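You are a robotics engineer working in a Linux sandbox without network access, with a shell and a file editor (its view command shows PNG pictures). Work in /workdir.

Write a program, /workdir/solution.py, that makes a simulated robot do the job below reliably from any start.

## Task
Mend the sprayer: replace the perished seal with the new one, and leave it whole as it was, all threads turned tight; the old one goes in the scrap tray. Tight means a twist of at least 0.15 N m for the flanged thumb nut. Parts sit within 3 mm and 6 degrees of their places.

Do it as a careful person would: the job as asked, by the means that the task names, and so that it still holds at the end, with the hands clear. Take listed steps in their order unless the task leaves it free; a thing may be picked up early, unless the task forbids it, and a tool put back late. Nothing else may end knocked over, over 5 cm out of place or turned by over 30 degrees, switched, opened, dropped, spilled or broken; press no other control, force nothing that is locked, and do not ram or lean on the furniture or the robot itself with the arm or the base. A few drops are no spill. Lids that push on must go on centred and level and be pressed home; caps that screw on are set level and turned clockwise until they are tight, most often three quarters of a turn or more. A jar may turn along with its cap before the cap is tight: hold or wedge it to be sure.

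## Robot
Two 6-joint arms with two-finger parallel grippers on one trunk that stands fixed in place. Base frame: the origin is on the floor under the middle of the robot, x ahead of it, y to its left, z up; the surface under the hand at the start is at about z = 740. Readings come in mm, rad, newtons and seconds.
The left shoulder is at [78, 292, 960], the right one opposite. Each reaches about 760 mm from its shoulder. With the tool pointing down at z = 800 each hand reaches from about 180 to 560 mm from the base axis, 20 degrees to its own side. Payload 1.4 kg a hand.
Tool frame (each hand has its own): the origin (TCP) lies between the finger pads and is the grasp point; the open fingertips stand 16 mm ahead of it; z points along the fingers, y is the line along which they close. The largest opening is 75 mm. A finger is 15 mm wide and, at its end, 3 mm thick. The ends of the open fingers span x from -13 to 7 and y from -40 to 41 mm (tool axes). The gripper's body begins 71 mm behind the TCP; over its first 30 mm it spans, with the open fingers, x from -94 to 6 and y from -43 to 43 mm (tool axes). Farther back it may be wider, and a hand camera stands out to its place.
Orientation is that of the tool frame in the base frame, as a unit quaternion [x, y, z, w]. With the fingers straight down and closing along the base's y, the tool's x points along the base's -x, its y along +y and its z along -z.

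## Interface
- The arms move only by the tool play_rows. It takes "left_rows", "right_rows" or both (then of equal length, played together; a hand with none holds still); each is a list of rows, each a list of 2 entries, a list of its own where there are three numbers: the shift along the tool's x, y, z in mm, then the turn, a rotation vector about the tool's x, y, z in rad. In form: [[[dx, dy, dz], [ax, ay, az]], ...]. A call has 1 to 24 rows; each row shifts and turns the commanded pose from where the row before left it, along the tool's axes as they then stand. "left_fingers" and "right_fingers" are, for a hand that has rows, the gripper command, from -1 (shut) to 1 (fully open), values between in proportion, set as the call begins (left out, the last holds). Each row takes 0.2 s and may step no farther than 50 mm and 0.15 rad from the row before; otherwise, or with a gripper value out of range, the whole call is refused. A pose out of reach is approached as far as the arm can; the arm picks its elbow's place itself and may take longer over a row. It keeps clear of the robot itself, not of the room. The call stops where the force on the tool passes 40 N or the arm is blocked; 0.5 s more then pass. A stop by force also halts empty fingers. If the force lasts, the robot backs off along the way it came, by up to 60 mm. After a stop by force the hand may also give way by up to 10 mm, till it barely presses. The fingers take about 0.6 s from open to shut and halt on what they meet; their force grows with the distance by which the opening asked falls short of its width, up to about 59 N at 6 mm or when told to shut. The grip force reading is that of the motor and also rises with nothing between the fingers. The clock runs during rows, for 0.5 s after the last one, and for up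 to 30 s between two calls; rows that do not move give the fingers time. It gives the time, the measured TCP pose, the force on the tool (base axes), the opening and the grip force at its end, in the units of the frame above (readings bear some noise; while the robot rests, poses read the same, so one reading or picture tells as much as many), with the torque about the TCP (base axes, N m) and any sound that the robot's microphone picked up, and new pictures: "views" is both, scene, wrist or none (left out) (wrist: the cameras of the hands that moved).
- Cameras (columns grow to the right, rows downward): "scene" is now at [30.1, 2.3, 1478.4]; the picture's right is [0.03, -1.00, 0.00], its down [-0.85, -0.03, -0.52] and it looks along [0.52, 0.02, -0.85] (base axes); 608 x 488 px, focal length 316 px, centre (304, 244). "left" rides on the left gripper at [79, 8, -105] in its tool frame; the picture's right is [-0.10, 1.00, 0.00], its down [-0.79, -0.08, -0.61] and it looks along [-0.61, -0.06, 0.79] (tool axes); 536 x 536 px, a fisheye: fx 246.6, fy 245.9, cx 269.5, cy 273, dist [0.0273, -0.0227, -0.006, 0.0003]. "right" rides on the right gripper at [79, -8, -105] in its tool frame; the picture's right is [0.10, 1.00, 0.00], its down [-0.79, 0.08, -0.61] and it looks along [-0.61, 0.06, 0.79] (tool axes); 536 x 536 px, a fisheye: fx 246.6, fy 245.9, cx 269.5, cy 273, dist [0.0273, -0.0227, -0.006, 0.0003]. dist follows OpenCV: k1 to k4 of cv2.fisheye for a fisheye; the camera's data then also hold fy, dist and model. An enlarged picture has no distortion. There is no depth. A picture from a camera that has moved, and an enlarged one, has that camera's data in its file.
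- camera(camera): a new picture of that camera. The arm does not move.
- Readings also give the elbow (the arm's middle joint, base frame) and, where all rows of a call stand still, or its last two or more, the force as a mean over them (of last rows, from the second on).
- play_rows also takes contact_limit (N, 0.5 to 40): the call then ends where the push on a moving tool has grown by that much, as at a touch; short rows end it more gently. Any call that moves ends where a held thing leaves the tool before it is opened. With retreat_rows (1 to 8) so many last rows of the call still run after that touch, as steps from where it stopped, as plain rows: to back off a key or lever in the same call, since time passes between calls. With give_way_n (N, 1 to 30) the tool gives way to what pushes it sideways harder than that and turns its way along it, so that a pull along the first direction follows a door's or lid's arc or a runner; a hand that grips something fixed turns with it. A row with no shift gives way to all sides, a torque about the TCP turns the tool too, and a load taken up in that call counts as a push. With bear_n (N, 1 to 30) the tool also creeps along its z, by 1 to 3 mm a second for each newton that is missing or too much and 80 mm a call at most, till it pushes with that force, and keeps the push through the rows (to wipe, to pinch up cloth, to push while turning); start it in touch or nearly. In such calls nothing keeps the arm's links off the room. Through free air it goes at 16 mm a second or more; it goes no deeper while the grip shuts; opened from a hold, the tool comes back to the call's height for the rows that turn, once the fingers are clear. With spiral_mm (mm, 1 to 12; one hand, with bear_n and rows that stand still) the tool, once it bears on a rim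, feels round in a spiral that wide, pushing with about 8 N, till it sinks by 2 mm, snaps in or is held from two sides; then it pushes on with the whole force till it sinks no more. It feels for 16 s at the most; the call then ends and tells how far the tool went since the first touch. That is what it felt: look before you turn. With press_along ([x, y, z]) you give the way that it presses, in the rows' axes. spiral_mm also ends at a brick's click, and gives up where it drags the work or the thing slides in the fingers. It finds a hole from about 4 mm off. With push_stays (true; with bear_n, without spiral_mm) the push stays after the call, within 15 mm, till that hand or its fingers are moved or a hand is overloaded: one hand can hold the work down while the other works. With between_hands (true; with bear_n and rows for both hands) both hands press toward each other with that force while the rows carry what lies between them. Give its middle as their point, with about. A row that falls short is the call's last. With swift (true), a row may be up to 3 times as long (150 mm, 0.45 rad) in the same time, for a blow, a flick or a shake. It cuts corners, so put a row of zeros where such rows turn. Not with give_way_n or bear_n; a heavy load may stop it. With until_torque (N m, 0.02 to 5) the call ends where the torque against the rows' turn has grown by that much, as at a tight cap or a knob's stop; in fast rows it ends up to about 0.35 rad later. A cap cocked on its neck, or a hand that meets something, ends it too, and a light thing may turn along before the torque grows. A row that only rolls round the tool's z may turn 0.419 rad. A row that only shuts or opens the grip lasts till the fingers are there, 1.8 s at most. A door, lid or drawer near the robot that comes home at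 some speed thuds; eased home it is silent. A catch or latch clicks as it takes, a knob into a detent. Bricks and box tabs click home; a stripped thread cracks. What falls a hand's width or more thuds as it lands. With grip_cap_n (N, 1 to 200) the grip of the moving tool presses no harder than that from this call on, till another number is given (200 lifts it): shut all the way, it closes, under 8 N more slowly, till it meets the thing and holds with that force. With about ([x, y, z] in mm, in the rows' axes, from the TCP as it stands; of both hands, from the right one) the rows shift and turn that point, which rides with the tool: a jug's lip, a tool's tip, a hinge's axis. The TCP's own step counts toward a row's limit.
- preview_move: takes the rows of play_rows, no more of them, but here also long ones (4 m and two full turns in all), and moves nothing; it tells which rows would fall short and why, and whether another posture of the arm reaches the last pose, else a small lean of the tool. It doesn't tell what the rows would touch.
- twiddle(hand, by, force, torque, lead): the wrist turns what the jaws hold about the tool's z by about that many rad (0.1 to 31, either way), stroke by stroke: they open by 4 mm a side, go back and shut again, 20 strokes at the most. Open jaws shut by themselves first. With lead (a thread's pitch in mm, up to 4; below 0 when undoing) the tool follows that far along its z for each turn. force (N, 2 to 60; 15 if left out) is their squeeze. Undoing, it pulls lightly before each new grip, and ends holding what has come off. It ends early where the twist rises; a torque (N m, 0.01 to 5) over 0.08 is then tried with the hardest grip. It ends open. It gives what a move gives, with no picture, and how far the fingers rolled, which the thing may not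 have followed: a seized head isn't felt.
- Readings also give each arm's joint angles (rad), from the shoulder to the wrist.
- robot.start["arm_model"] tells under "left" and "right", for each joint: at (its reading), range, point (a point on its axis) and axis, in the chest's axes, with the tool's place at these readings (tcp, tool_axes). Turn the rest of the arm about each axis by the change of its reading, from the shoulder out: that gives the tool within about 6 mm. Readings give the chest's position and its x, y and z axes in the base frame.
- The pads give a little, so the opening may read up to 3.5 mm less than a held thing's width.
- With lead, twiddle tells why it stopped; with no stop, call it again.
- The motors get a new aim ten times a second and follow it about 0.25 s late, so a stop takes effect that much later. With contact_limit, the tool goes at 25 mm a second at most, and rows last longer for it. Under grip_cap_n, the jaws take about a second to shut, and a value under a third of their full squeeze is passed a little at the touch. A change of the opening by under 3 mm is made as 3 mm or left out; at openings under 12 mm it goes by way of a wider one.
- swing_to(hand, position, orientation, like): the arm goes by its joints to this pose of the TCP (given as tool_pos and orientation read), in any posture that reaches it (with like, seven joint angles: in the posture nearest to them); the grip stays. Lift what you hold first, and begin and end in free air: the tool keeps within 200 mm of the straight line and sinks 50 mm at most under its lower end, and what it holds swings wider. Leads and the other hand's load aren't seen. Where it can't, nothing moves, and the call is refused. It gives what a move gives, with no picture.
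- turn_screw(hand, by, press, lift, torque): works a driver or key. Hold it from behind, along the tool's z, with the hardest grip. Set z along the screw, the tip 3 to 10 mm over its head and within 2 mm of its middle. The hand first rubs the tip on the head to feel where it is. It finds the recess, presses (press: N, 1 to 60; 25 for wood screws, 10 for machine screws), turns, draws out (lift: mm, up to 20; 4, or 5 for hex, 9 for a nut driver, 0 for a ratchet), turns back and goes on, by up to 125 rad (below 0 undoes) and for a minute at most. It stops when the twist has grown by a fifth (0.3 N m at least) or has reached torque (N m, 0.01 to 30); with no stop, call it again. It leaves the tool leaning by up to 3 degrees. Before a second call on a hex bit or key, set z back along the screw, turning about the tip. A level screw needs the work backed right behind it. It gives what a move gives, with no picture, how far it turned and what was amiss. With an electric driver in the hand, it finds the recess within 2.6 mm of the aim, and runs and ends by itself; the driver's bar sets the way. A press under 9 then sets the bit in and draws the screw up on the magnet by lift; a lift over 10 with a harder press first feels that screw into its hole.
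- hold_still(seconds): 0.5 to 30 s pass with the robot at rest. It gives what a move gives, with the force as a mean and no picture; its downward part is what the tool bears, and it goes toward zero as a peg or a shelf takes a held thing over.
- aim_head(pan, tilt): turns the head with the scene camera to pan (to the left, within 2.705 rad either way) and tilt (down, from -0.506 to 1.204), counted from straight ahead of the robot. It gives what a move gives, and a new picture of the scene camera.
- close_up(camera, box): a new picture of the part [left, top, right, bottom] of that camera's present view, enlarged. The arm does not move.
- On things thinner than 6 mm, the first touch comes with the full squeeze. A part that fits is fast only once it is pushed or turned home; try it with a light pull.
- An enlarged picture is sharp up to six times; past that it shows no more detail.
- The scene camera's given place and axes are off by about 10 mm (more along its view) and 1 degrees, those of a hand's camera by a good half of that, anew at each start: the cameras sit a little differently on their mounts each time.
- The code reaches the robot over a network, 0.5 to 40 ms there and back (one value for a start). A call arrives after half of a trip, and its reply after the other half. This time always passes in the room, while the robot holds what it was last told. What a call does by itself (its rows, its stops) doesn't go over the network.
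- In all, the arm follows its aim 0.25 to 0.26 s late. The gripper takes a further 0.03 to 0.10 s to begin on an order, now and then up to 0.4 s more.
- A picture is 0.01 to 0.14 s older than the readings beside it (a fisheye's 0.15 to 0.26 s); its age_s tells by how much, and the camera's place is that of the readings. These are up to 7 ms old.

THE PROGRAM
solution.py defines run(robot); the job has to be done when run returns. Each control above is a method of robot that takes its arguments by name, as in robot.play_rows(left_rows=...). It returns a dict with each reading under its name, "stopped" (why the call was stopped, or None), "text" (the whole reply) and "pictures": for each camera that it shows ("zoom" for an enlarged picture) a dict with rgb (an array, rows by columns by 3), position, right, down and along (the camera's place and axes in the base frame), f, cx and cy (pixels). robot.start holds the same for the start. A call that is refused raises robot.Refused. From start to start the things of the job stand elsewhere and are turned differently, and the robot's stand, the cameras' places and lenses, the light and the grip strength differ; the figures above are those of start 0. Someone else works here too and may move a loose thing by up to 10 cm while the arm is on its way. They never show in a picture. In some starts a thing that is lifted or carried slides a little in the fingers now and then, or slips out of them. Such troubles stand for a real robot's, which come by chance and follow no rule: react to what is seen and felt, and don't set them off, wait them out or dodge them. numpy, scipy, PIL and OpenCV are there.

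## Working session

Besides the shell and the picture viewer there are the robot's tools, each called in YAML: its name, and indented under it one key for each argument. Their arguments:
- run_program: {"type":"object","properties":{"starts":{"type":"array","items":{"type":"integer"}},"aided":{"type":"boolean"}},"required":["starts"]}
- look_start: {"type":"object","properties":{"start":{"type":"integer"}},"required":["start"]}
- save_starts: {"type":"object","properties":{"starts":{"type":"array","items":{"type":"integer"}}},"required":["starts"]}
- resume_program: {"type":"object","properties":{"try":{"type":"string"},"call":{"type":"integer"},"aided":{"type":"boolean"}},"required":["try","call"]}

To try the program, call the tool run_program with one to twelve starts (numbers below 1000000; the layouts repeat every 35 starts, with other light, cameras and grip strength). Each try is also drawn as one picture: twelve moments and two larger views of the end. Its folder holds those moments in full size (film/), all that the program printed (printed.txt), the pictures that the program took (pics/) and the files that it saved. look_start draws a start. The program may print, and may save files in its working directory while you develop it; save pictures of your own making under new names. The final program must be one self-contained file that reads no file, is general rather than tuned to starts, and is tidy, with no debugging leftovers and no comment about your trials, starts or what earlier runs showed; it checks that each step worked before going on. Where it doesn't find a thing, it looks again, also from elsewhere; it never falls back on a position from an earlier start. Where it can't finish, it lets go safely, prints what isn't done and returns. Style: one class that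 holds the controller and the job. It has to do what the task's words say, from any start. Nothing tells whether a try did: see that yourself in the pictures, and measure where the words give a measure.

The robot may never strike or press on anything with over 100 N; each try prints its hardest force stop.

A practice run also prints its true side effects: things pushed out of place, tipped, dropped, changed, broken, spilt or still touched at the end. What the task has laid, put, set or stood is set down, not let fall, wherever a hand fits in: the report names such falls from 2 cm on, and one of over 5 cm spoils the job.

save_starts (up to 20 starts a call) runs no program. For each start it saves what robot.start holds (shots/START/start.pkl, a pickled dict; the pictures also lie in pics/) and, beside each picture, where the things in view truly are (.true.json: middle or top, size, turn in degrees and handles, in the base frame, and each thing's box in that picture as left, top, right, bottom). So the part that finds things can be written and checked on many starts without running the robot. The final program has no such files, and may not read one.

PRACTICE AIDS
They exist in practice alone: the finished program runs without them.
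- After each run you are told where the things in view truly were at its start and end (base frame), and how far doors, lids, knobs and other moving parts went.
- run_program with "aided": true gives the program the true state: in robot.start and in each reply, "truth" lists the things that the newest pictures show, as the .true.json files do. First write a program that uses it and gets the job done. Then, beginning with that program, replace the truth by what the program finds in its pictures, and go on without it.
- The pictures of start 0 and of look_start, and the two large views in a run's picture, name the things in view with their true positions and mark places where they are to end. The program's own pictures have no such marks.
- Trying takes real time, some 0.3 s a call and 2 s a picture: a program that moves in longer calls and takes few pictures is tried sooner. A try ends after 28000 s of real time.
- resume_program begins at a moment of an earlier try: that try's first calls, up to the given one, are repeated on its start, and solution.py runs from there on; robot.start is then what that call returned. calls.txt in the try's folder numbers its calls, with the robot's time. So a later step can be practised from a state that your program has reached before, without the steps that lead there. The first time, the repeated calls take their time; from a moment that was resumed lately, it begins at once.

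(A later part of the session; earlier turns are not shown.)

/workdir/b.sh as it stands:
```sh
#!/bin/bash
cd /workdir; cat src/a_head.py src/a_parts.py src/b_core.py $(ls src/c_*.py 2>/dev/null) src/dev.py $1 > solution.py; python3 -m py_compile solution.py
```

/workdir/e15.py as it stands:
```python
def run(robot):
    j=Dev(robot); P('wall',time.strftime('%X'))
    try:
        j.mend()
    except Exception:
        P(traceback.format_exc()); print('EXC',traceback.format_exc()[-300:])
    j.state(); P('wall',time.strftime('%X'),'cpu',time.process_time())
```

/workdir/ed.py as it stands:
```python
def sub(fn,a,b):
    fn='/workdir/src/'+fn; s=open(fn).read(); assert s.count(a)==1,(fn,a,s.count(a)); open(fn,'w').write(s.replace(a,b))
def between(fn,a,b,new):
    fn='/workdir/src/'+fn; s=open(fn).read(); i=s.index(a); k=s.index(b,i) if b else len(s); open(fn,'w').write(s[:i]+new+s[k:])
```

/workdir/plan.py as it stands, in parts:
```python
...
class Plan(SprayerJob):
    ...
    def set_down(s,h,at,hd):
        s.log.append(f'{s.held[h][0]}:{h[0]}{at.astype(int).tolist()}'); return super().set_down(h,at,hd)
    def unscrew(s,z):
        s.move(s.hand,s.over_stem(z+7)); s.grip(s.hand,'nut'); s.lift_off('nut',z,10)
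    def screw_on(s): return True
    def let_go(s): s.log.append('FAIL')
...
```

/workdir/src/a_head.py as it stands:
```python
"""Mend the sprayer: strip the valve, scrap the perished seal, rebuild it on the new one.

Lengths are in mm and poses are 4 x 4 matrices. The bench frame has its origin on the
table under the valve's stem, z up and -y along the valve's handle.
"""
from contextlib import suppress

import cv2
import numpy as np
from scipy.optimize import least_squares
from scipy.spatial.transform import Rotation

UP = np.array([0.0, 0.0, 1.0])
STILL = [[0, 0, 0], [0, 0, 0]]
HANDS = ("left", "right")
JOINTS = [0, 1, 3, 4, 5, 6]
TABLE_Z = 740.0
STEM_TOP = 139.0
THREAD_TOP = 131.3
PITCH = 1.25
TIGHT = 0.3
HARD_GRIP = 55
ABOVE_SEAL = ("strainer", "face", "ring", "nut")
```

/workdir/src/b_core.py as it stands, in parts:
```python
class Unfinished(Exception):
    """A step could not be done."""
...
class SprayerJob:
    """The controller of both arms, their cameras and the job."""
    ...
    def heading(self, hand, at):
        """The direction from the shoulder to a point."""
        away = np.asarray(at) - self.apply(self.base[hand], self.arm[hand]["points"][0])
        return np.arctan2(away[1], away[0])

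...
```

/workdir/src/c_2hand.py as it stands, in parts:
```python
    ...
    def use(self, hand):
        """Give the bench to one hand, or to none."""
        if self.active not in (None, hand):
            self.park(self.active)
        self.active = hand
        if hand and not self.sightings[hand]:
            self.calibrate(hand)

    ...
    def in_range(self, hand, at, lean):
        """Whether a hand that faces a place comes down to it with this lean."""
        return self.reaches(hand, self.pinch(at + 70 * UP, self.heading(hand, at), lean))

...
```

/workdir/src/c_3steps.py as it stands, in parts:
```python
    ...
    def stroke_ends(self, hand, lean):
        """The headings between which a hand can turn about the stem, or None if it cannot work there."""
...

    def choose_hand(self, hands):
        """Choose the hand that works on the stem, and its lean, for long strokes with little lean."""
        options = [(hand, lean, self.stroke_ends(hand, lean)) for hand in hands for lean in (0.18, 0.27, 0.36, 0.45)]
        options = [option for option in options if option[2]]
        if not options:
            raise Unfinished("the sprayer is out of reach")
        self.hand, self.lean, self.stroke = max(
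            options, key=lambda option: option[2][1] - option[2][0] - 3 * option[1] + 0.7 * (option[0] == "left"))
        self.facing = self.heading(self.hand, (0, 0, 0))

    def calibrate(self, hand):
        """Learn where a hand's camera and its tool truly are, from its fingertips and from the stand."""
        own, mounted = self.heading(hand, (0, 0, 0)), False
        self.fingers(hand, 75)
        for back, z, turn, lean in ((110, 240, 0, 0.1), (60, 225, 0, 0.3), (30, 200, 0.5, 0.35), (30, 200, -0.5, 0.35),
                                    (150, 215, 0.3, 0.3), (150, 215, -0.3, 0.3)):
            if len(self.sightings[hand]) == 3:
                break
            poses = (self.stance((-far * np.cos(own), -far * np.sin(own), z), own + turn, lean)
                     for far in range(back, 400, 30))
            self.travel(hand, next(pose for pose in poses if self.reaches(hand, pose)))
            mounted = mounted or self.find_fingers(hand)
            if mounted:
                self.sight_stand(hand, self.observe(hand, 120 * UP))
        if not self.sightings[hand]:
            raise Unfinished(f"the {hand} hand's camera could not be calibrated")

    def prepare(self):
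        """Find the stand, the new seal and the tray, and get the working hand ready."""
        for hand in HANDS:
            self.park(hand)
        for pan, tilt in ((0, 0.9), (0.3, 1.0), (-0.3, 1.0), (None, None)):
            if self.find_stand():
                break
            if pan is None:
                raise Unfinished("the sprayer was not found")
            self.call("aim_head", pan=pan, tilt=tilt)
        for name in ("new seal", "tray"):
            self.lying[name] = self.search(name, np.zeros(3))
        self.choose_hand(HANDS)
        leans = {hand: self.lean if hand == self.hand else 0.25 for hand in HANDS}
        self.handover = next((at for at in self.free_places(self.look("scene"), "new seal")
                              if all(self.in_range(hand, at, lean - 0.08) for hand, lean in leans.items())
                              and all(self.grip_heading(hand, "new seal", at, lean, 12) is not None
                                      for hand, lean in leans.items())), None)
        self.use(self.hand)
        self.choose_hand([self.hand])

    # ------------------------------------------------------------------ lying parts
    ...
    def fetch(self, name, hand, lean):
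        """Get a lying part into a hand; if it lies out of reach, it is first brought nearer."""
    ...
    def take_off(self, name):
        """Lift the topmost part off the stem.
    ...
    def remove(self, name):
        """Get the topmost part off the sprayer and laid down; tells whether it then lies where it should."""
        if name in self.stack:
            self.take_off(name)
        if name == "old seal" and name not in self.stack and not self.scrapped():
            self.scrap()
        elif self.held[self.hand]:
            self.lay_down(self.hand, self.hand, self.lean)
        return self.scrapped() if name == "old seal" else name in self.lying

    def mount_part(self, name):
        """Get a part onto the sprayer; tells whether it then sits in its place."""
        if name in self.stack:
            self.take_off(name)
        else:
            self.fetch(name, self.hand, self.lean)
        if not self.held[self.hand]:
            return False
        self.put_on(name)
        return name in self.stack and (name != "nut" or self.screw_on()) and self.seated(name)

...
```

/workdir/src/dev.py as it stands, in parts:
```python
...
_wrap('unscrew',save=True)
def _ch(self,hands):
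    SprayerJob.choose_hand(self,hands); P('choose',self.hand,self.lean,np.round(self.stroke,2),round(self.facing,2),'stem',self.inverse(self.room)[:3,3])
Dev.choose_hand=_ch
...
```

```bash
cd /workdir && python3 - <<'EOF'
from ed import *
between('c_3steps.py','    def choose_hand(self','    def calibrate(self','''    def best_hand(self, target=None):
        """The hand and lean for the stem, with the ends of its stroke: long strokes, little lean, a target in range."""
        def merit(option):
            hand, lean, (low, high) = option
            return (high - low - 3 * lean + 0.7 * (hand == "left") + 0.3 * (hand == self.active)
                    + 9 * (target is not None and self.in_range(hand, target, lean - 0.04)))

        options = [(hand, lean, self.stroke_ends(hand, lean)) for hand in HANDS for lean in (0.18, 0.27, 0.36, 0.45)]
        options = [option for option in options if option[2]]
        if not options:
            raise Unfinished("the sprayer is out of reach")
        return max(options, key=merit)

    def choose_hand(self, target=None):
        """Give the work on the stem to the best hand; its reach is known well only once it is calibrated."""
        self.hand, self.lean, self.stroke = self.best_hand(target)
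        calibrated = bool(self.sightings[self.hand])
        self.use(self.hand)
        self.facing = self.heading(self.hand, (0, 0, 0))
        if not calibrated:
            self.choose_hand(target)

''')
sub('c_3steps.py','''        self.choose_hand(HANDS)
        leans = {hand: self.lean if hand == self.hand else 0.25 for hand in HANDS}
''','''        main, lean, _ = self.best_hand()
        leans = {hand: lean if hand == main else 0.25 for hand in HANDS}
''')
sub('c_3steps.py','''        self.use(self.hand)
        self.choose_hand([self.hand])
''','')
sub('c_3steps.py','"""Find the stand, the new seal and the tray, and get the working hand ready."""','"""Find the stand, the new seal, the tray and a place that both hands reach."""')
sub('c_3steps.py','''        if name in self.stack:
            self.take_off(name)
        if name == "old seal" and''','''        if name in self.stack:
            self.choose_hand(self.lying["tray"][:3, 3] if name == "old seal" else None)
            self.take_off(name)
        if name == "old seal" and''')
sub('c_3steps.py','''        else:
            self.fetch(name, self.hand, self.lean)''','''        else:
            self.choose_hand(self.lying[name][:3, 3])
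            self.fetch(name, self.hand, self.lean)''')
sub('dev.py','def _ch(self,hands):\n    SprayerJob.choose_hand(self,hands)','def _ch(self,target=None):\n    SprayerJob.choose_hand(self,target)')
EOF
sed -i "s/    def screw_on(s): return True/    def screw_on(s): return True\n    def put_on(s,name): s.log.append(f'{name}^{s.hand[0]}{s.lean}'); super().put_on(name)\n    def take_off(s,name): s.log.append(f'v{s.hand[0]}{s.lean}'); super().take_off(name)/; s/s.log.append(f'{s.held\[h\]\[0\]}:/s.log.append(f'{s.held[h][0][:3]}:/; s/f'{name}^/f'{name[:3]}^/" plan.py
(python3 plan.py 0 $(seq 0 2 34) > p0.txt 2>&1 &  python3 plan.py 0 $(seq 1 2 34) > p1.txt 2>&1; wait); cat p0.txt p1.txt | sort -n | sed 's/, /,/g; s/  */ /g; s/clear//; s/prev//' | cut -c1-330
```

```text
0 [465. 111.] l 0.18 ho [-110. 0. 0.]  38  (12,'[ -69. -139. 71.]') 7s vl0.18 nut:l[-110,-80,0] vl0.18 rin:l[-160,60,0] vl0.18 fac:l[-70,-140,0] vl0.18 str:l[-100,160,8] vl0.18 old:l[-110,0,0] old:r[0,-321,4] new^l0.18 str^l0.18 fac^l0.18 rin^l0.18 nut^l0.18 
1 [365. 61.] l 0.18 ho [ -70. -190. 0.]  59  (11,'[-90. 291. 27.]') 8s miss 4 [265.86 -56.33 280.95] vl0.18 nut:l[40,140,0] vl0.18 rin:l[30,240,8] vl0.18 fac:l[-10,310,8] vl0.18 str:l[-90,290,8] vr0.27 old:r[10,-285,4] new^l0.18 str^l0.18 fac^l0.18 rin^l0.18 nut^l0.18 
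2 [515. 61.] l 0.45 ho [-110. 0. 0.]  26  (10,'[ -75. -140. 30.]') 6s vl0.45 nut:l[-110,-80,0] vl0.45 rin:l[-110,80,0] vl0.45 fac:l[-70,-140,0] vl0.45 str:l[-180,-30,0] vl0.45 old:l[-110,0,0] old:r[18,-295,4] new^l0.45 str^l0.45 fac^l0.45 rin^l0.45 nut^l0.45 
3 [465. 111.] l 0.27 ho [-110. 0. 0.]  20  (12,'[ -72. -141. 30.]') 6s miss 4 [268.91 -50.48 279.03] vl0.27 nut:l[-110,-80,0] vl0.27 rin:l[-120,80,0] vl0.27 fac:l[-70,-140,0] vl0.27 str:l[-30,160,8] vl0.27 old:l[-110,0,0] old:r[-15,-256,4] new^l0.27 str^l0.27 fac^l0.27 rin^l0.27 nut^l0.27 
4 [365. 11.] l 0.18 ho [-90. 120. 0.]  69  (13,'[-90. 121. 19.]') 9s vl0.18 nut:l[-90,-120,0] vl0.18 rin:l[0,210,8] vl0.18 fac:l[-50,270,8] vl0.18 str:l[-90,120,0] vr0.18 old:r[-45,-262,4] new^l0.18 str^l0.18 fac^l0.18 rin^l0.18 nut^l0.18 
5 [465. -39.] r 0.27 ho [-110. 0. 0.]  16  (5,'[-110. -82. 75.]') 7s vr0.27 nut:r[-110,-80,0] vr0.27 rin:r[-110,80,0] vr0.27 fac:r[-120,-150,0] vr0.27 str:r[70,-130,0] vr0.27 old:r[-53,-264,4] new^l0.45 str^r0.27 fac^r0.27 rin^r0.27 nut^r0.27 
6 [465. 61.] l 0.27 ho [-110. 0. 0.]  38  (11,'[ -72. -141. 48.]') 6s vl0.27 nut:l[-110,-80,0] vl0.27 rin:l[-110,80,0] vl0.27 fac:l[-70,-140,0] vl0.27 str:l[-180,-30,0] vl0.27 old:l[-110,0,0] old:r[-13,-297,4] new^l0.27 str^l0.27 fac^l0.27 rin^l0.27 nut^l0.27 
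7 [465. -39.] r 0.27 ho [-110. 0. 0.]  16  (6,'[-110. -82. 96.]') 7s vr0.27 nut:r[-110,-80,0] vr0.27 rin:r[-110,80,0] vr0.27 fac:r[-70,-140,0] vr0.27 str:r[0,-180,0] vr0.27 old:r[9,-319,4] new^l0.45 str^r0.27 fac^r0.27 rin^r0.27 nut^r0.27 
8 [415. -39.] l 0.27 ho [-90. 120. 0.]  46  (12,'[-20. 292. 27.]') 9s miss 7 [264.27 65.63 280.64] vl0.27 nut:l[-110,0,0] vl0.27 rin:l[-110,-120,0] vl0.27 fac:l[-40,220,8] vl0.27 str:l[-20,290,8] vr0.18 old:r[-32,-316,4] new^l0.27 str^l0.27 fac^l0.27 rin^l0.27 nut^l0.27 
9 [415. 111.] l 0.18 ho [-110. -120. 0.]  28  (13,'[-110. 1. 61.]') 6s vl0.18 nut:l[-110,0,0] vl0.18 rin:l[-120,90,0] vl0.18 fac:l[70,130,0] vl0.18 str:l[20,230,8] vl0.36 old:l[-23,-237,4] new^l0.18 str^l0.18 fac^l0.18 rin^l0.18 nut^l0.18 
10 [515. 111.] l 0.27 ho [-110. -20. 0.]  20  (7,'[-112. -20. 96.]') 7s vl0.27 nut:l[-110,60,0] vl0.27 rin:l[-120,-100,0] vl0.27 fac:l[-180,10,0] vl0.27 str:l[-150,120,0] vl0.27 old:l[-110,-20,0] old:r[-60,-235,4] new^l0.27 str^l0.27 fac^l0.27 rin^l0.27 nut^l0.27 
11 [365. 61.] l 0.18 ho [ -90. -210. 0.]  92  (13,'[-90. 121. 17.]') 8s vl0.18 nut:l[-90,-120,0] vl0.18 rin:l[-90,120,0] vl0.18 fac:l[-20,250,8] vl0.18 str:l[50,280,8] vr0.27 old:r[48,-281,4] new^l0.18 str^l0.18 fac^l0.18 rin^l0.18 nut^l0.18 
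12 [415. 61.] l 0.18 ho [-110. 0. 0.]  16  (12,'[-111. -149. 30.]') 7s vl0.18 nut:l[-110,-80,0] vl0.18 rin:l[-40,170,8] vl0.18 fac:l[-110,-150,0] vl0.18 str:l[-90,230,8] vr0.36 old:r[-16,-242,4] new^l0.18 str^l0.18 fac^l0.18 rin^l0.18 nut^l0.18 
13 [515. 111.] l 0.45 ho [-110. -40. 0.]  38  (10,'[ -74. -132. 16.]') 6s vl0.45 nut:l[-110,40,0] vl0.45 rin:l[-70,-130,0] vl0.45 fac:l[-100,110,0] vl0.45 str:l[-180,0,0] vl0.45 old:l[-110,-40,0] old:r[49,-313,4] new^l0.45 str^l0.45 fac^l0.45 rin^l0.45 nut^l0.45 
14 [365. 111.] l 0.18 ho [-100. -120. 0.]  47  (15,'[ 87. -120. 19.]') 6s vl0.18 nut:l[-90,120,0] vl0.18 rin:l[90,-120,0] vl0.18 fac:l[-50,260,8] vl0.18 str:l[20,280,8] vl0.36 old:l[5,-230,4] new^l0.18 str^l0.18 fac^l0.18 rin^l0.27 nut^l0.18 
15 [465. 111.] l 0.18 ho [-110. 0. 0.]  20  (11,'[ -69. -139. 79.]') 6s vl0.18 nut:l[-110,-80,0] vl0.18 rin:l[-110,80,0] vl0.18 fac:l[-70,-140,0] vl0.18 str:l[-100,160,0] vl0.18 old:l[-110,0,0] old:r[-26,-259,4] new^l0.18 str^l0.18 fac^l0.18 rin^l0.18 nut^l0.18 
16 [365. 11.] l 0.18 ho None  61  (13,'[ -60. -149. 75.]') 8s vl0.18 nut:l[-60,-150,0] vl0.18 rin:l[0,160,8] vl0.18 fac:l[-80,170,8] vl0.18 str:l[0,360,0] vr0.18 old:r[42,-293,4] new^l0.18 str^l0.18 fac^l0.18 rin^l0.18 nut^l0.18 
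17 [415. 161.] l 0.18 ho [-110. -20. 0.]  22  (14,'[ -60. -149. 79.]') 5s vl0.18 nut:l[-110,60,0] vl0.18 rin:l[-120,-100,0] vl0.18 fac:l[-60,-150,0] vl0.18 str:l[-100,130,0] vl0.45 old:l[12,-285,4] new^l0.18 str^l0.18 fac^l0.18 rin^l0.18 nut^l0.18 
18 [365. 61.] l 0.18 ho None  112  (11,'[-58. 217. 27.]') 8s vl0.18 nut:l[-60,-150,0] vl0.18 rin:l[90,120,0] vl0.18 fac:l[0,260,8] vl0.18 str:l[-60,310,8] vr0.18 old:r[17,-285,4] new^l0.18 str^l0.18 fac^l0.18 rin^l0.18 nut^l0.18 
19 [415. 11.] l 0.18 ho [-110. 0. 0.]  27  (4,'[ -72. -141. 21.]') 8s vl0.18 nut:l[-110,-80,0] vl0.18 rin:l[-30,170,8] vl0.18 fac:l[-110,80,0] vl0.18 str:l[-70,-140,0] vr0.27 old:r[-6,-297,4] new^l0.18 str^l0.27 fac^l0.18 rin^l0.18 nut^l0.18 
20 [465. 61.] l 0.18 ho [-110. 0. 0.]  20  (10,'[ -69. -139. 79.]') 7s vl0.18 nut:l[-110,-80,0] vl0.18 rin:l[-110,80,0] vl0.18 fac:l[-70,-140,0] vl0.18 str:l[-150,-140,0] vl0.18 old:l[-110,0,0] old:r[-50,-308,4] new^l0.18 str^l0.18 fac^l0.18 rin^l0.18 nut^l0.18 
21 [515. 61.] l 0.45 ho [-110. 0. 0.]  26  (10,'[ -75. -140. 30.]') 5s miss 4 [266.51 -54.72 280.32] vl0.45 nut:l[-110,-80,0] vl0.45 rin:l[-110,80,0] vl0.45 fac:l[-70,-140,0] vl0.45 str:l[-180,-30,0] vl0.45 old:l[-110,0,0] old:r[-25,-279,4] new^l0.45 str^l0.45 fac^l0.45 rin^l0.45 nut^l0.45 
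22 [415. 111.] l 0.18 ho [-110. -120. 0.]  42  (14,'[-27. 58. 172.]') 6s vl0.18 nut:l[-110,0,0] vl0.18 rin:l[0,190,8] vl0.18 fac:l[-110,70,0] vl0.18 str:l[-80,180,8] vl0.45 old:l[-6,-261,4] new^l0.18 str^l0.18 fac^l0.18 rin^l0.18 nut^l0.18 
23 [515. 111.] l 0.36 ho [-110. -40. 0.]  20  (5,'[-113. 38. 96.]') 6s vl0.36 nut:l[-110,40,0] vl0.36 rin:l[-100,110,0] vl0.36 fac:l[-70,-130,0] vl0.36 str:l[-140,-110,0] vl0.36 old:l[-110,-40,0] old:r[42,-248,4] new^l0.36 str^l0.36 fac^l0.36 rin^l0.36 nut^l0.36 
24 [465. 111.] l 0.18 ho [-110. -20. 0.]  20  (11,'[-111. 59. 96.]') 6s miss 6 [262.64 -63.35 280.36] vl0.18 nut:l[-110,60,0] vl0.18 rin:l[-120,-100,0] vl0.18 fac:l[-60,-150,0] vl0.18 str:l[-120,130,0] vl0.18 old:l[-110,-20,0] old:r[-12,-280,4] new^l0.18 str^l0.18 fac^l0.18 rin^l0.18 nut^l0.18 
25 [415. 161.] l 0.18 ho [-110. -20. 0.]  25  (15,'[ -60. -149. 71.]') 5s vl0.18 nut:l[-110,60,0] vl0.18 rin:l[-120,-100,0] vl0.18 fac:l[-60,-150,0] vl0.18 str:l[-110,130,0] vl0.45 old:l[-33,-311,4] new^l0.18 str^l0.18 fac^l0.18 rin^l0.18 nut^l0.18 
26 [415. 111.] l 0.18 ho [-130. 0. 0.]  45  (13,'[-71. 131. 17.]') 6s vl0.18 nut:l[-100,-100,0] vl0.18 rin:l[-70,130,0] vl0.18 fac:l[-130,80,0] vl0.18 str:l[10,210,8] vl0.36 old:l[-3,-213,4] new^l0.18 str^l0.18 fac^l0.18 rin^l0.18 nut^l0.18 
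27 [515. 61.] l 0.45 ho [-110. 0. 0.]  20  (13,'[-109. -2. 19.]') 4s vl0.45 nut:l[-110,-80,0] vl0.45 rin:l[-20,160,8] vl0.45 fac:l[-160,60,0] vl0.45 str:l[-180,-30,0] vl0.45 old:l[-110,0,0] old:r[-50,-230,4] new^l0.45 str^l0.45 fac^l0.45 rin^l0.45 nut^l0.45 
28 [415. 111.] l 0.18 ho [-110. -120. 0.]  40  (10,'[-101. 101. 17.]') 6s vl0.18 nut:l[-110,0,0] vl0.18 rin:l[-100,100,0] vl0.18 fac:l[-50,-170,0] vl0.18 str:l[-110,180,0] vr0.45 old:r[40,-260,4] new^l0.18 str^l0.18 fac^l0.18 rin^l0.18 nut^l0.18 
29 [515. 61.] l 0.45 ho [-110. 0. 0.]  26  (12,'[-111. -2. 19.]') 6s vl0.45 nut:l[-110,-80,0] vl0.45 rin:l[-110,80,0] vl0.45 fac:l[-90,-150,0] vl0.45 str:l[-180,-30,0] vl0.45 old:l[-110,0,0] old:r[19,-228,4] new^l0.45 str^l0.45 fac^l0.45 rin^l0.45 nut^l0.45 
30 [515. 61.] l 0.45 ho [-110. -20. 0.]  26  (12,'[-110. -22. 19.]') 5s vl0.45 nut:l[-110,60,0] vl0.45 rin:l[-100,-100,0] vl0.45 fac:l[-80,130,0] vl0.45 str:l[-180,10,0] vl0.45 old:l[-110,-20,0] old:r[-8,-220,4] new^l0.45 str^l0.45 fac^l0.45 rin^l0.45 nut^l0.45 
31 [415. 11.] l 0.18 ho [-110. 0. 0.]  16  (15,'[-56. -39. 177.]') 7s vl0.18 nut:l[-110,-80,0] vl0.18 rin:l[0,170,8] vl0.18 fac:l[-90,-150,0] vl0.18 str:l[-20,370,0] vr0.27 old:r[-39,-275,4] new^l0.18 str^l0.18 fac^l0.27 rin^l0.18 nut^l0.18 
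32 [465. 161.] l 0.18 ho [-110. -60. 0.]  20  (10,'[-110. 21. 96.]') 7s vl0.18 nut:l[-110,20,0] vl0.18 rin:l[-120,90,0] vl0.18 fac:l[-60,-150,0] vl0.18 str:l[-140,-130,0] vl0.18 old:l[-110,-60,0] old:r[-29,-314,4] new^l0.18 str^l0.18 fac^l0.18 rin^l0.18 nut^l0.18 
33 [515. 61.] l 0.45 ho [-110. 0. 0.]  26  (10,'[ -75. -140. 30.]') 5s vl0.45 nut:l[-110,-80,0] vl0.45 rin:l[-110,80,0] vl0.45 fac:l[-70,-140,0] vl0.45 str:l[-180,-30,0] vl0.45 old:l[-110,0,0] old:r[23,-235,4] new^l0.45 str^l0.45 fac^l0.45 rin^l0.45 nut^l0.45 
34 [465. 161.] l 0.18 ho [-110. -40. 0.]  20  (6,'[-111. 39. 96.]') 6s vl0.18 nut:l[-110,40,0] vl0.18 rin:l[-120,110,0] vl0.18 fac:l[-90,-120,0] vl0.18 str:l[-20,-180,0] vl0.18 old:l[-110,-40,0] old:r[23,-315,4] new^l0.18 str^l0.27 fac^l0.18 rin^l0.18 nut^l0.18 
```

```bash
cd /workdir && ./b.sh e15.py
```

```text
(no output)
```

run_program:
  starts: [2,5,6,28,26,16,18,13,17,8,29,0]
  aided: true

```text
start 2: the program ran to its end; ended at 1152 s after 701 calls; force stops 0; side effects: none; picture: runs/024_start2/film.png
truly, at the start (base frame, mm): new seal middle [515.0, 259.0, 753.0], turned 145.0 degrees; gauze strainer middle [515.0, 61.0, 838.0], turned -90.0 degrees; spray face middle [515.0, 61.0, 854.0], turned -90.0 degrees; bumper ring middle [515.0, 61.0, 859.0], turned -90.0 degrees; flanged thumb nut middle [515.0, 61.0, 874.0], turned -90.0 degrees; perished seal middle [515.0, 61.0, 827.0], turned -90.0 degrees; scrap tray top [533.0, -234.0, 744.0], turned 115.0 degrees; spray valve stand middle [515.0, 40.0, 809.0], turned -90.0 degrees; scrap tray middle [533.0, -234.0, 755.0], turned -65.0 degrees; yellow spares board middle [530.0, 290.0, 744.0], turned -91.0 degrees
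truly, at the end (base frame, mm): new seal middle [515.0, 61.0, 827.0], turned 122.0 degrees; gauze strainer middle [515.0, 61.0, 838.0], turned -91.0 degrees; spray face middle [516.0, 61.0, 854.0], turned -103.0 degrees; bumper ring middle [516.0, 61.0, 859.0], turned -86.0 degrees; flanged thumb nut middle [515.0, 61.0, 874.0], turned -40.0 degrees; perished seal middle [529.0, -237.0, 749.0], turned -146.0 degrees; scrap tray top [535.0, -235.0, 744.0], turned 115.0 degrees; yellow spares board middle [530.0, 290.0, 744.0], turned -91.0 degrees; scrap tray middle [535.0, -235.0, 755.0], turned -65.0 degrees; green water glass middle [552.0, -634.0, 784.0], turned 90.0 degrees; wash jet middle [602.0, 550.0, 763.0], turned 90.0 degrees
The sprayer is mended and the old seal lies in the scrap tray.

start 5: the program ran to its end; ended at 924 s after 563 calls; force stops 0; side effects: none; picture: runs/024_start5/film.png
truly, at the start (base frame, mm): new seal middle [440.0, 220.0, 753.0], turned 159.0 degrees; bumper ring middle [465.0, -39.0, 859.0], turned -90.0 degrees; flanged thumb nut middle [465.0, -39.0, 874.0], turned -90.0 degrees; scrap tray top [412.0, -303.0, 744.0], turned 62.0 degrees; spray valve stand middle [465.0, -60.0, 809.0], turned -90.0 degrees; scrap tray middle [412.0, -303.0, 755.0], turned -118.0 degrees; yellow spares board middle [395.0, 222.0, 744.0], turned -108.0 degrees
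truly, at the end (base frame, mm): new seal middle [465.0, -39.0, 827.0], turned 130.0 degrees; gauze strainer middle [465.0, -39.0, 838.0], turned 64.0 degrees; spray face middle [466.0, -39.0, 854.0], turned -90.0 degrees; bumper ring middle [467.0, -39.0, 859.0], turned -91.0 degrees; flanged thumb nut middle [465.0, -39.0, 874.0], turned 4.0 degrees; perished seal middle [411.0, -305.0, 749.0], turned -125.0 degrees; scrap tray top [412.0, -303.0, 744.0], turned 62.0 degrees; scrap tray middle [412.0, -303.0, 755.0], turned -118.0 degrees; yellow spares board middle [395.0, 222.0, 744.0], turned -108.0 degrees; wash jet middle [552.0, 450.0, 763.0], turned 90.0 degrees; drive jet middle [552.0, 510.0, 763.0], turned 90.0 degrees; wash jet middle [614.0, 450.0, 763.0], turned 90.0 degrees; drive jet middle [614.0, 510.0, 763.0], turned 90.0 degrees; green water glass middle [502.0, -734.0, 784.0], turned 90.0 degrees
The sprayer is mended and the old seal lies in the scrap tray.

start 6: the program ran to its end; ended at 936 s after 566 calls; force stops 0; side effects: none; picture: runs/024_start6/film.png
truly, at the start (base frame, mm): new seal middle [479.0, 280.0, 753.0], turned 99.0 degrees; gauze strainer middle [465.0, 61.0, 838.0], turned -90.0 degrees; spray face middle [465.0, 61.0, 854.0], turned -90.0 degrees; bumper ring middle [465.0, 61.0, 859.0], turned -90.0 degrees; flanged thumb nut middle [465.0, 61.0, 874.0], turned -90.0 degrees; perished seal middle [465.0, 61.0, 827.0], turned -90.0 degrees; scrap tray top [452.0, -236.0, 744.0], turned 80.0 degrees; spray valve stand middle [465.0, 40.0, 809.0], turned -90.0 degrees; scrap tray middle [452.0, -236.0, 755.0], turned -100.0 degrees; yellow spares board middle [444.0, 313.0, 744.0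], turned -98.0 degrees
truly, at the end (base frame, mm): new seal middle [465.0, 60.0, 827.0], turned 72.0 degrees; gauze strainer middle [465.0, 61.0, 838.0], turned -113.0 degrees; spray face middle [466.0, 61.0, 854.0], turned -20.0 degrees; bumper ring middle [466.0, 62.0, 859.0], turned -82.0 degrees; flanged thumb nut middle [465.0, 61.0, 874.0], turned -104.0 degrees; perished seal middle [451.0, -238.0, 749.0], turned -126.0 degrees; scrap tray top [452.0, -236.0, 744.0], turned 80.0 degrees; yellow spares board middle [444.0, 313.0, 744.0], turned -98.0 degrees; scrap tray middle [452.0, -236.0, 755.0], turned -100.0 degrees; green water glass middle [502.0, -634.0, 784.0], turned 90.0 degrees; wash jet middle [552.0, 550.0, 763.0], turned 90.0 degrees; drive jet middle [552.0, 610.0, 763.0], turned 90.0 degrees; red coffee beaker middle [502.0, -714.0, 782.0], turned 90.0 degrees; wash jet middle [614.0, 550.0, 763.0], turned 90.0 degrees; red coffee beaker middle [600.0, -634.0, 782.0], turned 90.0 degrees
The sprayer is mended and the old seal lies in the scrap tray.

start 28: the program ran to its end; ended at 921 s after 592 calls; force stops 0; side effects: none; picture: runs/024_start28/film.png
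truly, at the start (base frame, mm): new seal middle [454.0, 295.0, 753.0], turned 84.0 degrees; gauze strainer middle [415.0, 111.0, 838.0], turned -90.0 degrees; spray face middle [415.0, 111.0, 854.0], turned -90.0 degrees; bumper ring middle [415.0, 111.0, 859.0], turned -90.0 degrees; flanged thumb nut middle [415.0, 111.0, 874.0], turned -90.0 degrees; perished seal middle [415.0, 111.0, 827.0], turned -90.0 degrees; scrap tray top [455.0, -149.0, 744.0], turned 67.0 degrees; spray valve stand middle [415.0, 90.0, 809.0], turned -90.0 degrees; scrap tray middle [455.0, -149.0, 755.0], turned -113.0 degrees; yellow spares board middle [441.0, 345.0, 744.0], turned -73.0 degrees
truly, at the end (base frame, mm): new seal middle [414.0, 111.0, 827.0], turned 57.0 degrees; gauze strainer middle [415.0, 111.0, 838.0], turned -80.0 degrees; spray face middle [416.0, 111.0, 854.0], turned -95.0 degrees; bumper ring middle [416.0, 111.0, 859.0], turned -82.0 degrees; flanged thumb nut middle [415.0, 111.0, 874.0], turned -180.0 degrees; perished seal middle [451.0, -150.0, 749.0], turned 152.0 degrees; scrap tray top [455.0, -149.0, 744.0], turned 67.0 degrees; yellow spares board middle [441.0, 345.0, 744.0], turned -73.0 degrees; green water glass middle [452.0, -584.0, 784.0], turned 90.0 degrees; red coffee beaker middle [452.0, -664.0, 782.0], turned 90.0 degrees; red coffee beaker middle [550.0, -584.0, 782.0], turned 90.0 degrees; wash jet middle [502.0, 600.0, 763.0], turned 90.0 degrees; scrap tray middle [455.0, -149.0, 755.0], turned -113.0 degrees; spray valve stand middle [415.0, 90.0, 809.0], turned -90.0 degrees; drive jet middle [502.0, 660.0, 763.0], turned 90.0 degrees; wash jet middle [564.0, 600.0, 763.0], turned 90.0 degrees
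The sprayer is mended and the old seal lies in the scrap tray.

start 26: the program ran to its end; ended at 829 s after 492 calls; force stops 0; side effects: none; picture: runs/024_start26/film.png
truly, at the start (base frame, mm): new seal middle [416.0, 394.0, 753.0], turned -167.0 degrees; gauze strainer middle [415.0, 111.0, 838.0], turned -90.0 degrees; spray face middle [415.0, 111.0, 854.0], turned -90.0 degrees; bumper ring middle [415.0, 111.0, 859.0], turned -90.0 degrees; flanged thumb nut middle [415.0, 111.0, 874.0], turned -90.0 degrees; perished seal middle [415.0, 111.0, 827.0], turned -90.0 degrees; scrap tray top [412.0, -102.0, 744.0], turned 85.0 degrees; scrap tray middle [412.0, -102.0, 755.0], turned -95.0 degrees; green water glass middle [452.0, -584.0, 784.0], turned 90.0 degrees; yellow spares board middle [404.0, 380.0, 744.0], turned -103.0 degrees; spray valve stand middle [415.0, 90.0, 809.0], turned -90.0 degrees; red coffee beaker middle [550.0, -584.0, 782.0], turned 90.0 degrees; red coffee beaker middle [452.0, -664.0, 782.0], turned 90.0 degrees; amber water glass middle [648.0, -584.0, 781.0], turned 90.0 degrees; white drip tray middle [550.0, -664.0, 746.0], turned -90.0 degrees
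truly, at the end (base frame, mm): new seal middle [415.0, 111.0, 827.0], turned 148.0 degrees; gauze strainer middle [415.0, 111.0, 838.0], turned -155.0 degrees; spray face middle [415.0, 112.0, 854.0], turned 167.0 degrees; bumper ring middle [414.0, 112.0, 859.0], turned -88.0 degrees; flanged thumb nut middle [415.0, 111.0, 874.0], turned 158.0 degrees; perished seal middle [414.0, -104.0, 749.0], turned -111.0 degrees; scrap tray top [412.0, -102.0, 744.0], turned 85.0 degrees; yellow spares board middle [404.0, 380.0, 744.0], turned -103.0 degrees; green water glass middle [452.0, -584.0, 784.0], turned 90.0 degrees; wash jet middle [502.0, 600.0, 763.0], turned 90.0 degrees; red coffee beaker middle [452.0, -664.0, 782.0], turned 90.0 degrees; red coffee beaker middle [550.0, -584.0, 782.0], turned 90.0 degrees; drive jet middle [502.0, 660.0, 763.0], turned 90.0 degrees; spray valve stand middle [415.0, 90.0, 809.0], turned -90.0 degrees; wash jet middle [564.0, 600.0, 763.0], turned 90.0 degrees; scrap tray middle [412.0, -102.0, 755.0], turned -95.0 degrees
The sprayer is mended and the old seal lies in the scrap tray.

start 16: the program ran to its end; ended at 132 s after 82 calls; force stops 0; side effects: none; picture: runs/024_start16/film.png
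truly, at the start (base frame, mm): new seal middle [334.0, 257.0, 753.0], turned 48.0 degrees; gauze strainer middle [365.0, 11.0, 838.0], turned -90.0 degrees; spray face middle [365.0, 11.0, 854.0], turned -90.0 degrees; bumper ring middle [365.0, 11.0, 859.0], turned -90.0 degrees; flanged thumb nut middle [365.0, 11.0, 874.0], turned -90.0 degrees; perished seal middle [365.0, 11.0, 827.0], turned -90.0 degrees; scrap tray top [407.0, -282.0, 744.0], turned 104.0 degrees; yellow spares board middle [333.0, 228.0, 744.0], turned -98.0 degrees; spray valve stand middle [365.0, -10.0, 809.0], turned -90.0 degrees; scrap tray middle [407.0, -282.0, 755.0], turned -76.0 degrees; leaflet middle [669.0, 19.0, 873.0], turned -94.0 degrees
truly, at the end (base frame, mm): new seal middle [334.0, 257.0, 753.0], turned 48.0 degrees; gauze strainer middle [365.0, 11.0, 838.0], turned -90.0 degrees; spray face middle [365.0, 11.0, 854.0], turned -90.0 degrees; bumper ring middle [365.0, 11.0, 859.0], turned -90.0 degrees; flanged thumb nut middle [365.0, 11.0, 876.0], turned -49.0 degrees; perished seal middle [365.0, 11.0, 827.0], turned -90.0 degrees; scrap tray top [407.0, -282.0, 744.0], turned 104.0 degrees; wash jet middle [452.0, 500.0, 763.0], turned 90.0 degrees; scrap tray middle [407.0, -282.0, 755.0], turned -76.0 degrees; yellow spares board middle [333.0, 228.0, 744.0], turned -98.0 degrees; drive jet middle [452.0, 560.0, 763.0], turned 90.0 degrees; wash jet middle [514.0, 500.0, 763.0], turned 90.0 degrees; drive jet middle [514.0, 560.0, 763.0], turned 90.0 degrees; green water glass middle [402.0, -684.0, 784.0], turned 90.0 degrees; blue jet board middle [545.0, 530.0, 749.0], turned -90.0 degrees; wash jet middle [576.0, 500.0, 763.0], turned 90.0 degrees
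Stopped: the nut could not be gripped. Not done: take the nut off, take the ring off, take the face off, take the strainer off, take the old seal off, fit the new seal, fit the strainer, fit the face, fit the ring, fit the nut.

start 18: the program ran to its end; ended at 846 s after 502 calls; force stops 0; side effects: none; picture: runs/024_start18/film.png
truly, at the start (base frame, mm): new seal middle [308.0, 279.0, 753.0], turned 21.0 degrees; gauze strainer middle [365.0, 61.0, 838.0], turned -90.0 degrees; spray face middle [365.0, 61.0, 854.0], turned -90.0 degrees; bumper ring middle [365.0, 61.0, 859.0], turned -90.0 degrees; flanged thumb nut middle [365.0, 61.0, 874.0], turned -90.0 degrees; perished seal middle [365.0, 61.0, 827.0], turned -90.0 degrees; scrap tray top [382.0, -224.0, 744.0], turned 62.0 degrees; spray valve stand middle [365.0, 40.0, 809.0], turned -90.0 degrees; yellow spares board middle [315.0, 321.0, 744.0], turned -93.0 degrees; scrap tray middle [382.0, -224.0, 755.0], turned -118.0 degrees; leaflet middle [666.0, 22.0, 873.0], turned -82.0 degrees
truly, at the end (base frame, mm): new seal middle [365.0, 61.0, 827.0], turned -14.0 degrees; gauze strainer middle [365.0, 62.0, 838.0], turned -89.0 degrees; spray face middle [365.0, 62.0, 854.0], turned -82.0 degrees; bumper ring middle [365.0, 62.0, 859.0], turned -93.0 degrees; flanged thumb nut middle [365.0, 61.0, 874.0], turned -88.0 degrees; perished seal middle [379.0, -226.0, 749.0], turned -127.0 degrees; scrap tray top [382.0, -224.0, 744.0], turned 62.0 degrees; yellow spares board middle [315.0, 321.0, 744.0], turned -93.0 degrees; wash jet middle [452.0, 550.0, 763.0], turned 90.0 degrees; scrap tray middle [382.0, -224.0, 755.0], turned -118.0 degrees; green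 water glass middle [402.0, -634.0, 784.0], turned 90.0 degrees; drive jet middle [452.0, 610.0, 763.0], turned 90.0 degrees; wash jet middle [514.0, 550.0, 763.0], turned 90.0 degrees; red coffee beaker middle [500.0, -634.0, 782.0], turned 90.0 degrees; drive jet middle [514.0, 610.0, 763.0], turned 90.0 degrees; red coffee beaker middle [402.0, -714.0, 782.0], turned 90.0 degrees
The sprayer is mended and the old seal lies in the scrap tray.

start 13: the program ran to its end; ended at 290 s after 143 calls; force stops 0; side effects: none; picture: runs/024_start13/film.png
truly, at the start (base frame, mm): new seal middle [546.0, 371.0, 753.0], turned -16.0 degrees; gauze strainer middle [515.0, 111.0, 838.0], turned -90.0 degrees; spray face middle [515.0, 111.0, 854.0], turned -90.0 degrees; bumper ring middle [515.0, 111.0, 859.0], turned -90.0 degrees; flanged thumb nut middle [515.0, 111.0, 874.0], turned -90.0 degrees; perished seal middle [515.0, 111.0, 827.0], turned -90.0 degrees; scrap tray top [564.0, -202.0, 744.0], turned 104.0 degrees; scrap tray middle [564.0, -202.0, 755.0], turned -76.0 degrees; green water glass middle [552.0, -584.0, 784.0], turned 90.0 degrees; yellow spares board middle [504.0, 366.0, 744.0], turned -110.0 degrees; spray valve stand middle [515.0, 90.0, 809.0], turned -90.0 degrees; red coffee beaker middle [650.0, -584.0, 782.0], turned 90.0 degrees; red coffee beaker middle [552.0, -664.0, 782.0], turned 90.0 degrees
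truly, at the end (base frame, mm): new seal middle [546.0, 371.0, 753.0], turned -16.0 degrees; gauze strainer middle [515.0, 111.0, 838.0], turned -90.0 degrees; spray face middle [515.0, 111.0, 854.0], turned -90.0 degrees; bumper ring middle [515.0, 111.0, 859.0], turned -90.0 degrees; flanged thumb nut middle [393.0, 114.0, 750.0], turned -77.0 degrees; perished seal middle [515.0, 111.0, 827.0], turned -90.0 degrees; scrap tray top [564.0, -202.0, 744.0], turned 104.0 degrees; yellow spares board middle [504.0, 366.0, 744.0], turned -110.0 degrees; green water glass middle [552.0, -584.0, 784.0], turned 90.0 degrees; scrap tray middle [564.0, -202.0, 755.0], turned -76.0 degrees; red coffee beaker middle [552.0, -664.0, 782.0], turned 90.0 degrees; wash jet middle [602.0, 600.0, 763.0], turned 90.0 degrees
Stopped: a place is out of the left arm's reach. Not done: take the nut off, take the ring off, take the face off, take the strainer off, take the old seal off, fit the new seal, fit the strainer, fit the face, fit the ring, fit the nut.

start 17: the program ran to its end; ended at 840 s after 543 calls; force stops 0; side effects: none; picture: runs/024_start17/film.png
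truly, at the start (base frame, mm): new seal middle [383.0, 392.0, 753.0], turned -19.0 degrees; gauze strainer middle [415.0, 161.0, 838.0], turned -90.0 degrees; spray face middle [415.0, 161.0, 854.0], turned -90.0 degrees; bumper ring middle [415.0, 161.0, 859.0], turned -90.0 degrees; flanged thumb nut middle [415.0, 161.0, 874.0], turned -90.0 degrees; perished seal middle [415.0, 161.0, 827.0], turned -90.0 degrees; scrap tray top [427.0, -124.0, 744.0], turned 121.0 degrees; scrap tray middle [427.0, -124.0, 755.0], turned -59.0 degrees; green water glass middle [452.0, -534.0, 784.0], turned 90.0 degrees; red coffee beaker middle [550.0, -534.0, 782.0], turned 90.0 degrees; spray valve stand middle [415.0, 140.0, 809.0], turned -90.0 degrees; yellow spares board middle [410.0, 408.0, 744.0], turned -125.0 degrees; red coffee beaker middle [452.0, -614.0, 782.0], turned 90.0 degrees; amber water glass middle [648.0, -534.0, 781.0], turned 90.0 degrees; white drip tray middle [550.0, -614.0, 746.0], turned -90.0 degrees
truly, at the end (base frame, mm): new seal middle [414.0, 161.0, 827.0], turned -57.0 degrees; gauze strainer middle [414.0, 161.0, 838.0], turned 64.0 degrees; spray face middle [414.0, 161.0, 854.0], turned -92.0 degrees; bumper ring middle [414.0, 161.0, 859.0], turned -81.0 degrees; flanged thumb nut middle [415.0, 161.0, 874.0], turned 142.0 degrees; perished seal middle [428.0, -131.0, 749.0], turned -118.0 degrees; scrap tray top [423.0, -129.0, 744.0], turned 121.0 degrees; yellow spares board middle [410.0, 408.0, 744.0], turned -125.0 degrees; green water glass middle [452.0, -534.0, 784.0], turned 90.0 degrees; red coffee beaker middle [452.0, -614.0, 782.0], turned 90.0 degrees; red coffee beaker middle [550.0, -534.0, 782.0], turned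 90.0 degrees; spray valve stand middle [415.0, 140.0, 809.0], turned -90.0 degrees; scrap tray middle [423.0, -129.0, 755.0], turned -59.0 degrees; wash jet middle [502.0, 650.0, 763.0], turned 90.0 degrees; white drip tray middle [550.0, -614.0, 746.0], turned -90.0 degrees; wash jet middle [564.0, 650.0, 763.0], turned 90.0 degrees
The sprayer is mended and the old seal lies in the scrap tray.

start 8: the program ran to its end; ended at 916 s after 547 calls; force stops 0; side effects: none; picture: runs/024_start8/film.png
truly, at the start (base frame, mm): new seal middle [443.0, 201.0, 753.0], turned -48.0 degrees; gauze strainer middle [415.0, -39.0, 838.0], turned -90.0 degrees; spray face middle [415.0, -39.0, 854.0], turned -90.0 degrees; bumper ring middle [415.0, -39.0, 859.0], turned -90.0 degrees; flanged thumb nut middle [415.0, -39.0, 874.0], turned -90.0 degrees; perished seal middle [415.0, -39.0, 827.0], turned -90.0 degrees; scrap tray top [383.0, -355.0, 744.0], turned 71.0 degrees; spray valve stand middle [415.0, -60.0, 809.0], turned -90.0 degrees; scrap tray middle [383.0, -355.0, 755.0], turned -109.0 degrees; yellow spares board middle [417.0, 219.0, 744.0], turned -108.0 degrees
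truly, at the end (base frame, mm): new seal middle [415.0, -39.0, 827.0], turned -77.0 degrees; gauze strainer middle [414.0, -39.0, 838.0], turned -91.0 degrees; spray face middle [415.0, -39.0, 854.0], turned -90.0 degrees; bumper ring middle [414.0, -40.0, 859.0], turned -96.0 degrees; flanged thumb nut middle [415.0, -39.0, 874.0], turned 44.0 degrees; perished seal middle [381.0, -356.0, 749.0], turned -137.0 degrees; scrap tray top [383.0, -355.0, 744.0], turned 71.0 degrees; scrap tray middle [383.0, -355.0, 755.0], turned -109.0 degrees; wash jet middle [502.0, 450.0, 763.0], turned 90.0 degrees; drive jet middle [502.0, 510.0, 763.0], turned 90.0 degrees; yellow spares board middle [417.0, 219.0, 744.0], turned -108.0 degrees; wash jet middle [564.0, 450.0, 763.0], turned 90.0 degrees; drive jet middle [564.0, 510.0, 763.0], turned 90.0 degrees; green water glass middle [452.0, -734.0, 784.0], turned 90.0 degrees; blue jet board middle [595.0, 480.0, 749.0], turned -90.0 degrees; wash jet middle [626.0, 450.0, 763.0], turned 90.0 degrees
The sprayer is mended and the old seal lies in the scrap tray.

start 29: the program ran to its end; ended at 1002 s after 647 calls; force stops 0; side effects: none; picture: runs/024_start29/film.png
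truly, at the start (base frame, mm): new seal middle [504.0, 278.0, 753.0], turned -146.0 degrees; gauze strainer middle [515.0, 61.0, 838.0], turned -90.0 degrees; spray face middle [515.0, 61.0, 854.0], turned -90.0 degrees; bumper ring middle [515.0, 61.0, 859.0], turned -90.0 degrees; flanged thumb nut middle [515.0, 61.0, 874.0], turned -90.0 degrees; perished seal middle [515.0, 61.0, 827.0], turned -90.0 degrees; scrap tray top [534.0, -167.0, 744.0], turned 87.0 degrees; spray valve stand middle [515.0, 40.0, 809.0], turned -90.0 degrees; yellow spares board middle [516.0, 291.0, 744.0], turned -111.0 degrees; scrap tray middle [534.0, -167.0, 755.0], turned -93.0 degrees
truly, at the end (base frame, mm): new seal middle [515.0, 61.0, 827.0], turned -170.0 degrees; gauze strainer middle [515.0, 62.0, 838.0], turned -96.0 degrees; spray face middle [515.0, 61.0, 854.0], turned -82.0 degrees; bumper ring middle [515.0, 61.0, 859.0], turned -87.0 degrees; flanged thumb nut middle [515.0, 61.0, 874.0], turned -118.0 degrees; perished seal middle [534.0, -169.0, 749.0], turned -111.0 degrees; scrap tray top [534.0, -167.0, 744.0], turned 87.0 degrees; yellow spares board middle [516.0, 291.0, 744.0], turned -111.0 degrees; green water glass middle [552.0, -634.0, 784.0], turned 90.0 degrees; scrap tray middle [534.0, -167.0, 755.0], turned -93.0 degrees; wash jet middle [602.0, 550.0, 763.0], turned 90.0 degrees
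The sprayer is mended and the old seal lies in the scrap tray.

start 0: the program ran to its end; ended at 1000 s after 617 calls; force stops 0; side effects: none; picture: runs/024_start0/film.png
truly, at the start (base frame, mm): new seal middle [433.0, 291.0, 753.0], turned -33.0 degrees; gauze strainer middle [465.0, 111.0, 838.0], turned -90.0 degrees; spray face middle [465.0, 111.0, 854.0], turned -90.0 degrees; bumper ring middle [465.0, 111.0, 859.0], turned -90.0 degrees; flanged thumb nut middle [465.0, 111.0, 874.0], turned -90.0 degrees; perished seal middle [465.0, 111.0, 827.0], turned -90.0 degrees; scrap tray top [465.0, -210.0, 744.0], turned 67.0 degrees; spray valve stand middle [465.0, 90.0, 809.0], turned -90.0 degrees; yellow spares board middle [420.0, 322.0, 744.0], turned -91.0 degrees; scrap tray middle [465.0, -210.0, 755.0], turned -113.0 degrees
truly, at the end (base frame, mm): new seal middle [464.0, 111.0, 827.0], turned -57.0 degrees; gauze strainer middle [465.0, 112.0, 838.0], turned -75.0 degrees; spray face middle [465.0, 111.0, 854.0], turned 53.0 degrees; bumper ring middle [464.0, 112.0, 859.0], turned -81.0 degrees; flanged thumb nut middle [465.0, 111.0, 874.0], turned -102.0 degrees; perished seal middle [462.0, -214.0, 749.0], turned 162.0 degrees; scrap tray top [465.0, -210.0, 744.0], turned 67.0 degrees; yellow spares board middle [420.0, 322.0, 744.0], turned -91.0 degrees; green water glass middle [502.0, -584.0, 784.0], turned 90.0 degrees; scrap tray middle [465.0, -210.0, 755.0], turned -113.0 degrees; red coffee beaker middle [502.0, -664.0, 782.0], turned 90.0 degrees; wash jet middle [552.0, 600.0, 763.0], turned 90.0 degrees; red coffee beaker middle [600.0, -584.0, 782.0], turned 90.0 degrees; spray valve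 stand middle [465.0, 90.0, 809.0], turned -90.0 degrees; drive jet middle [552.0, 660.0, 763.0], turned 90.0 degrees; wash jet middle [614.0, 600.0, 763.0], turned 90.0 degrees
The sprayer is mended and the old seal lies in the scrap tray.
```

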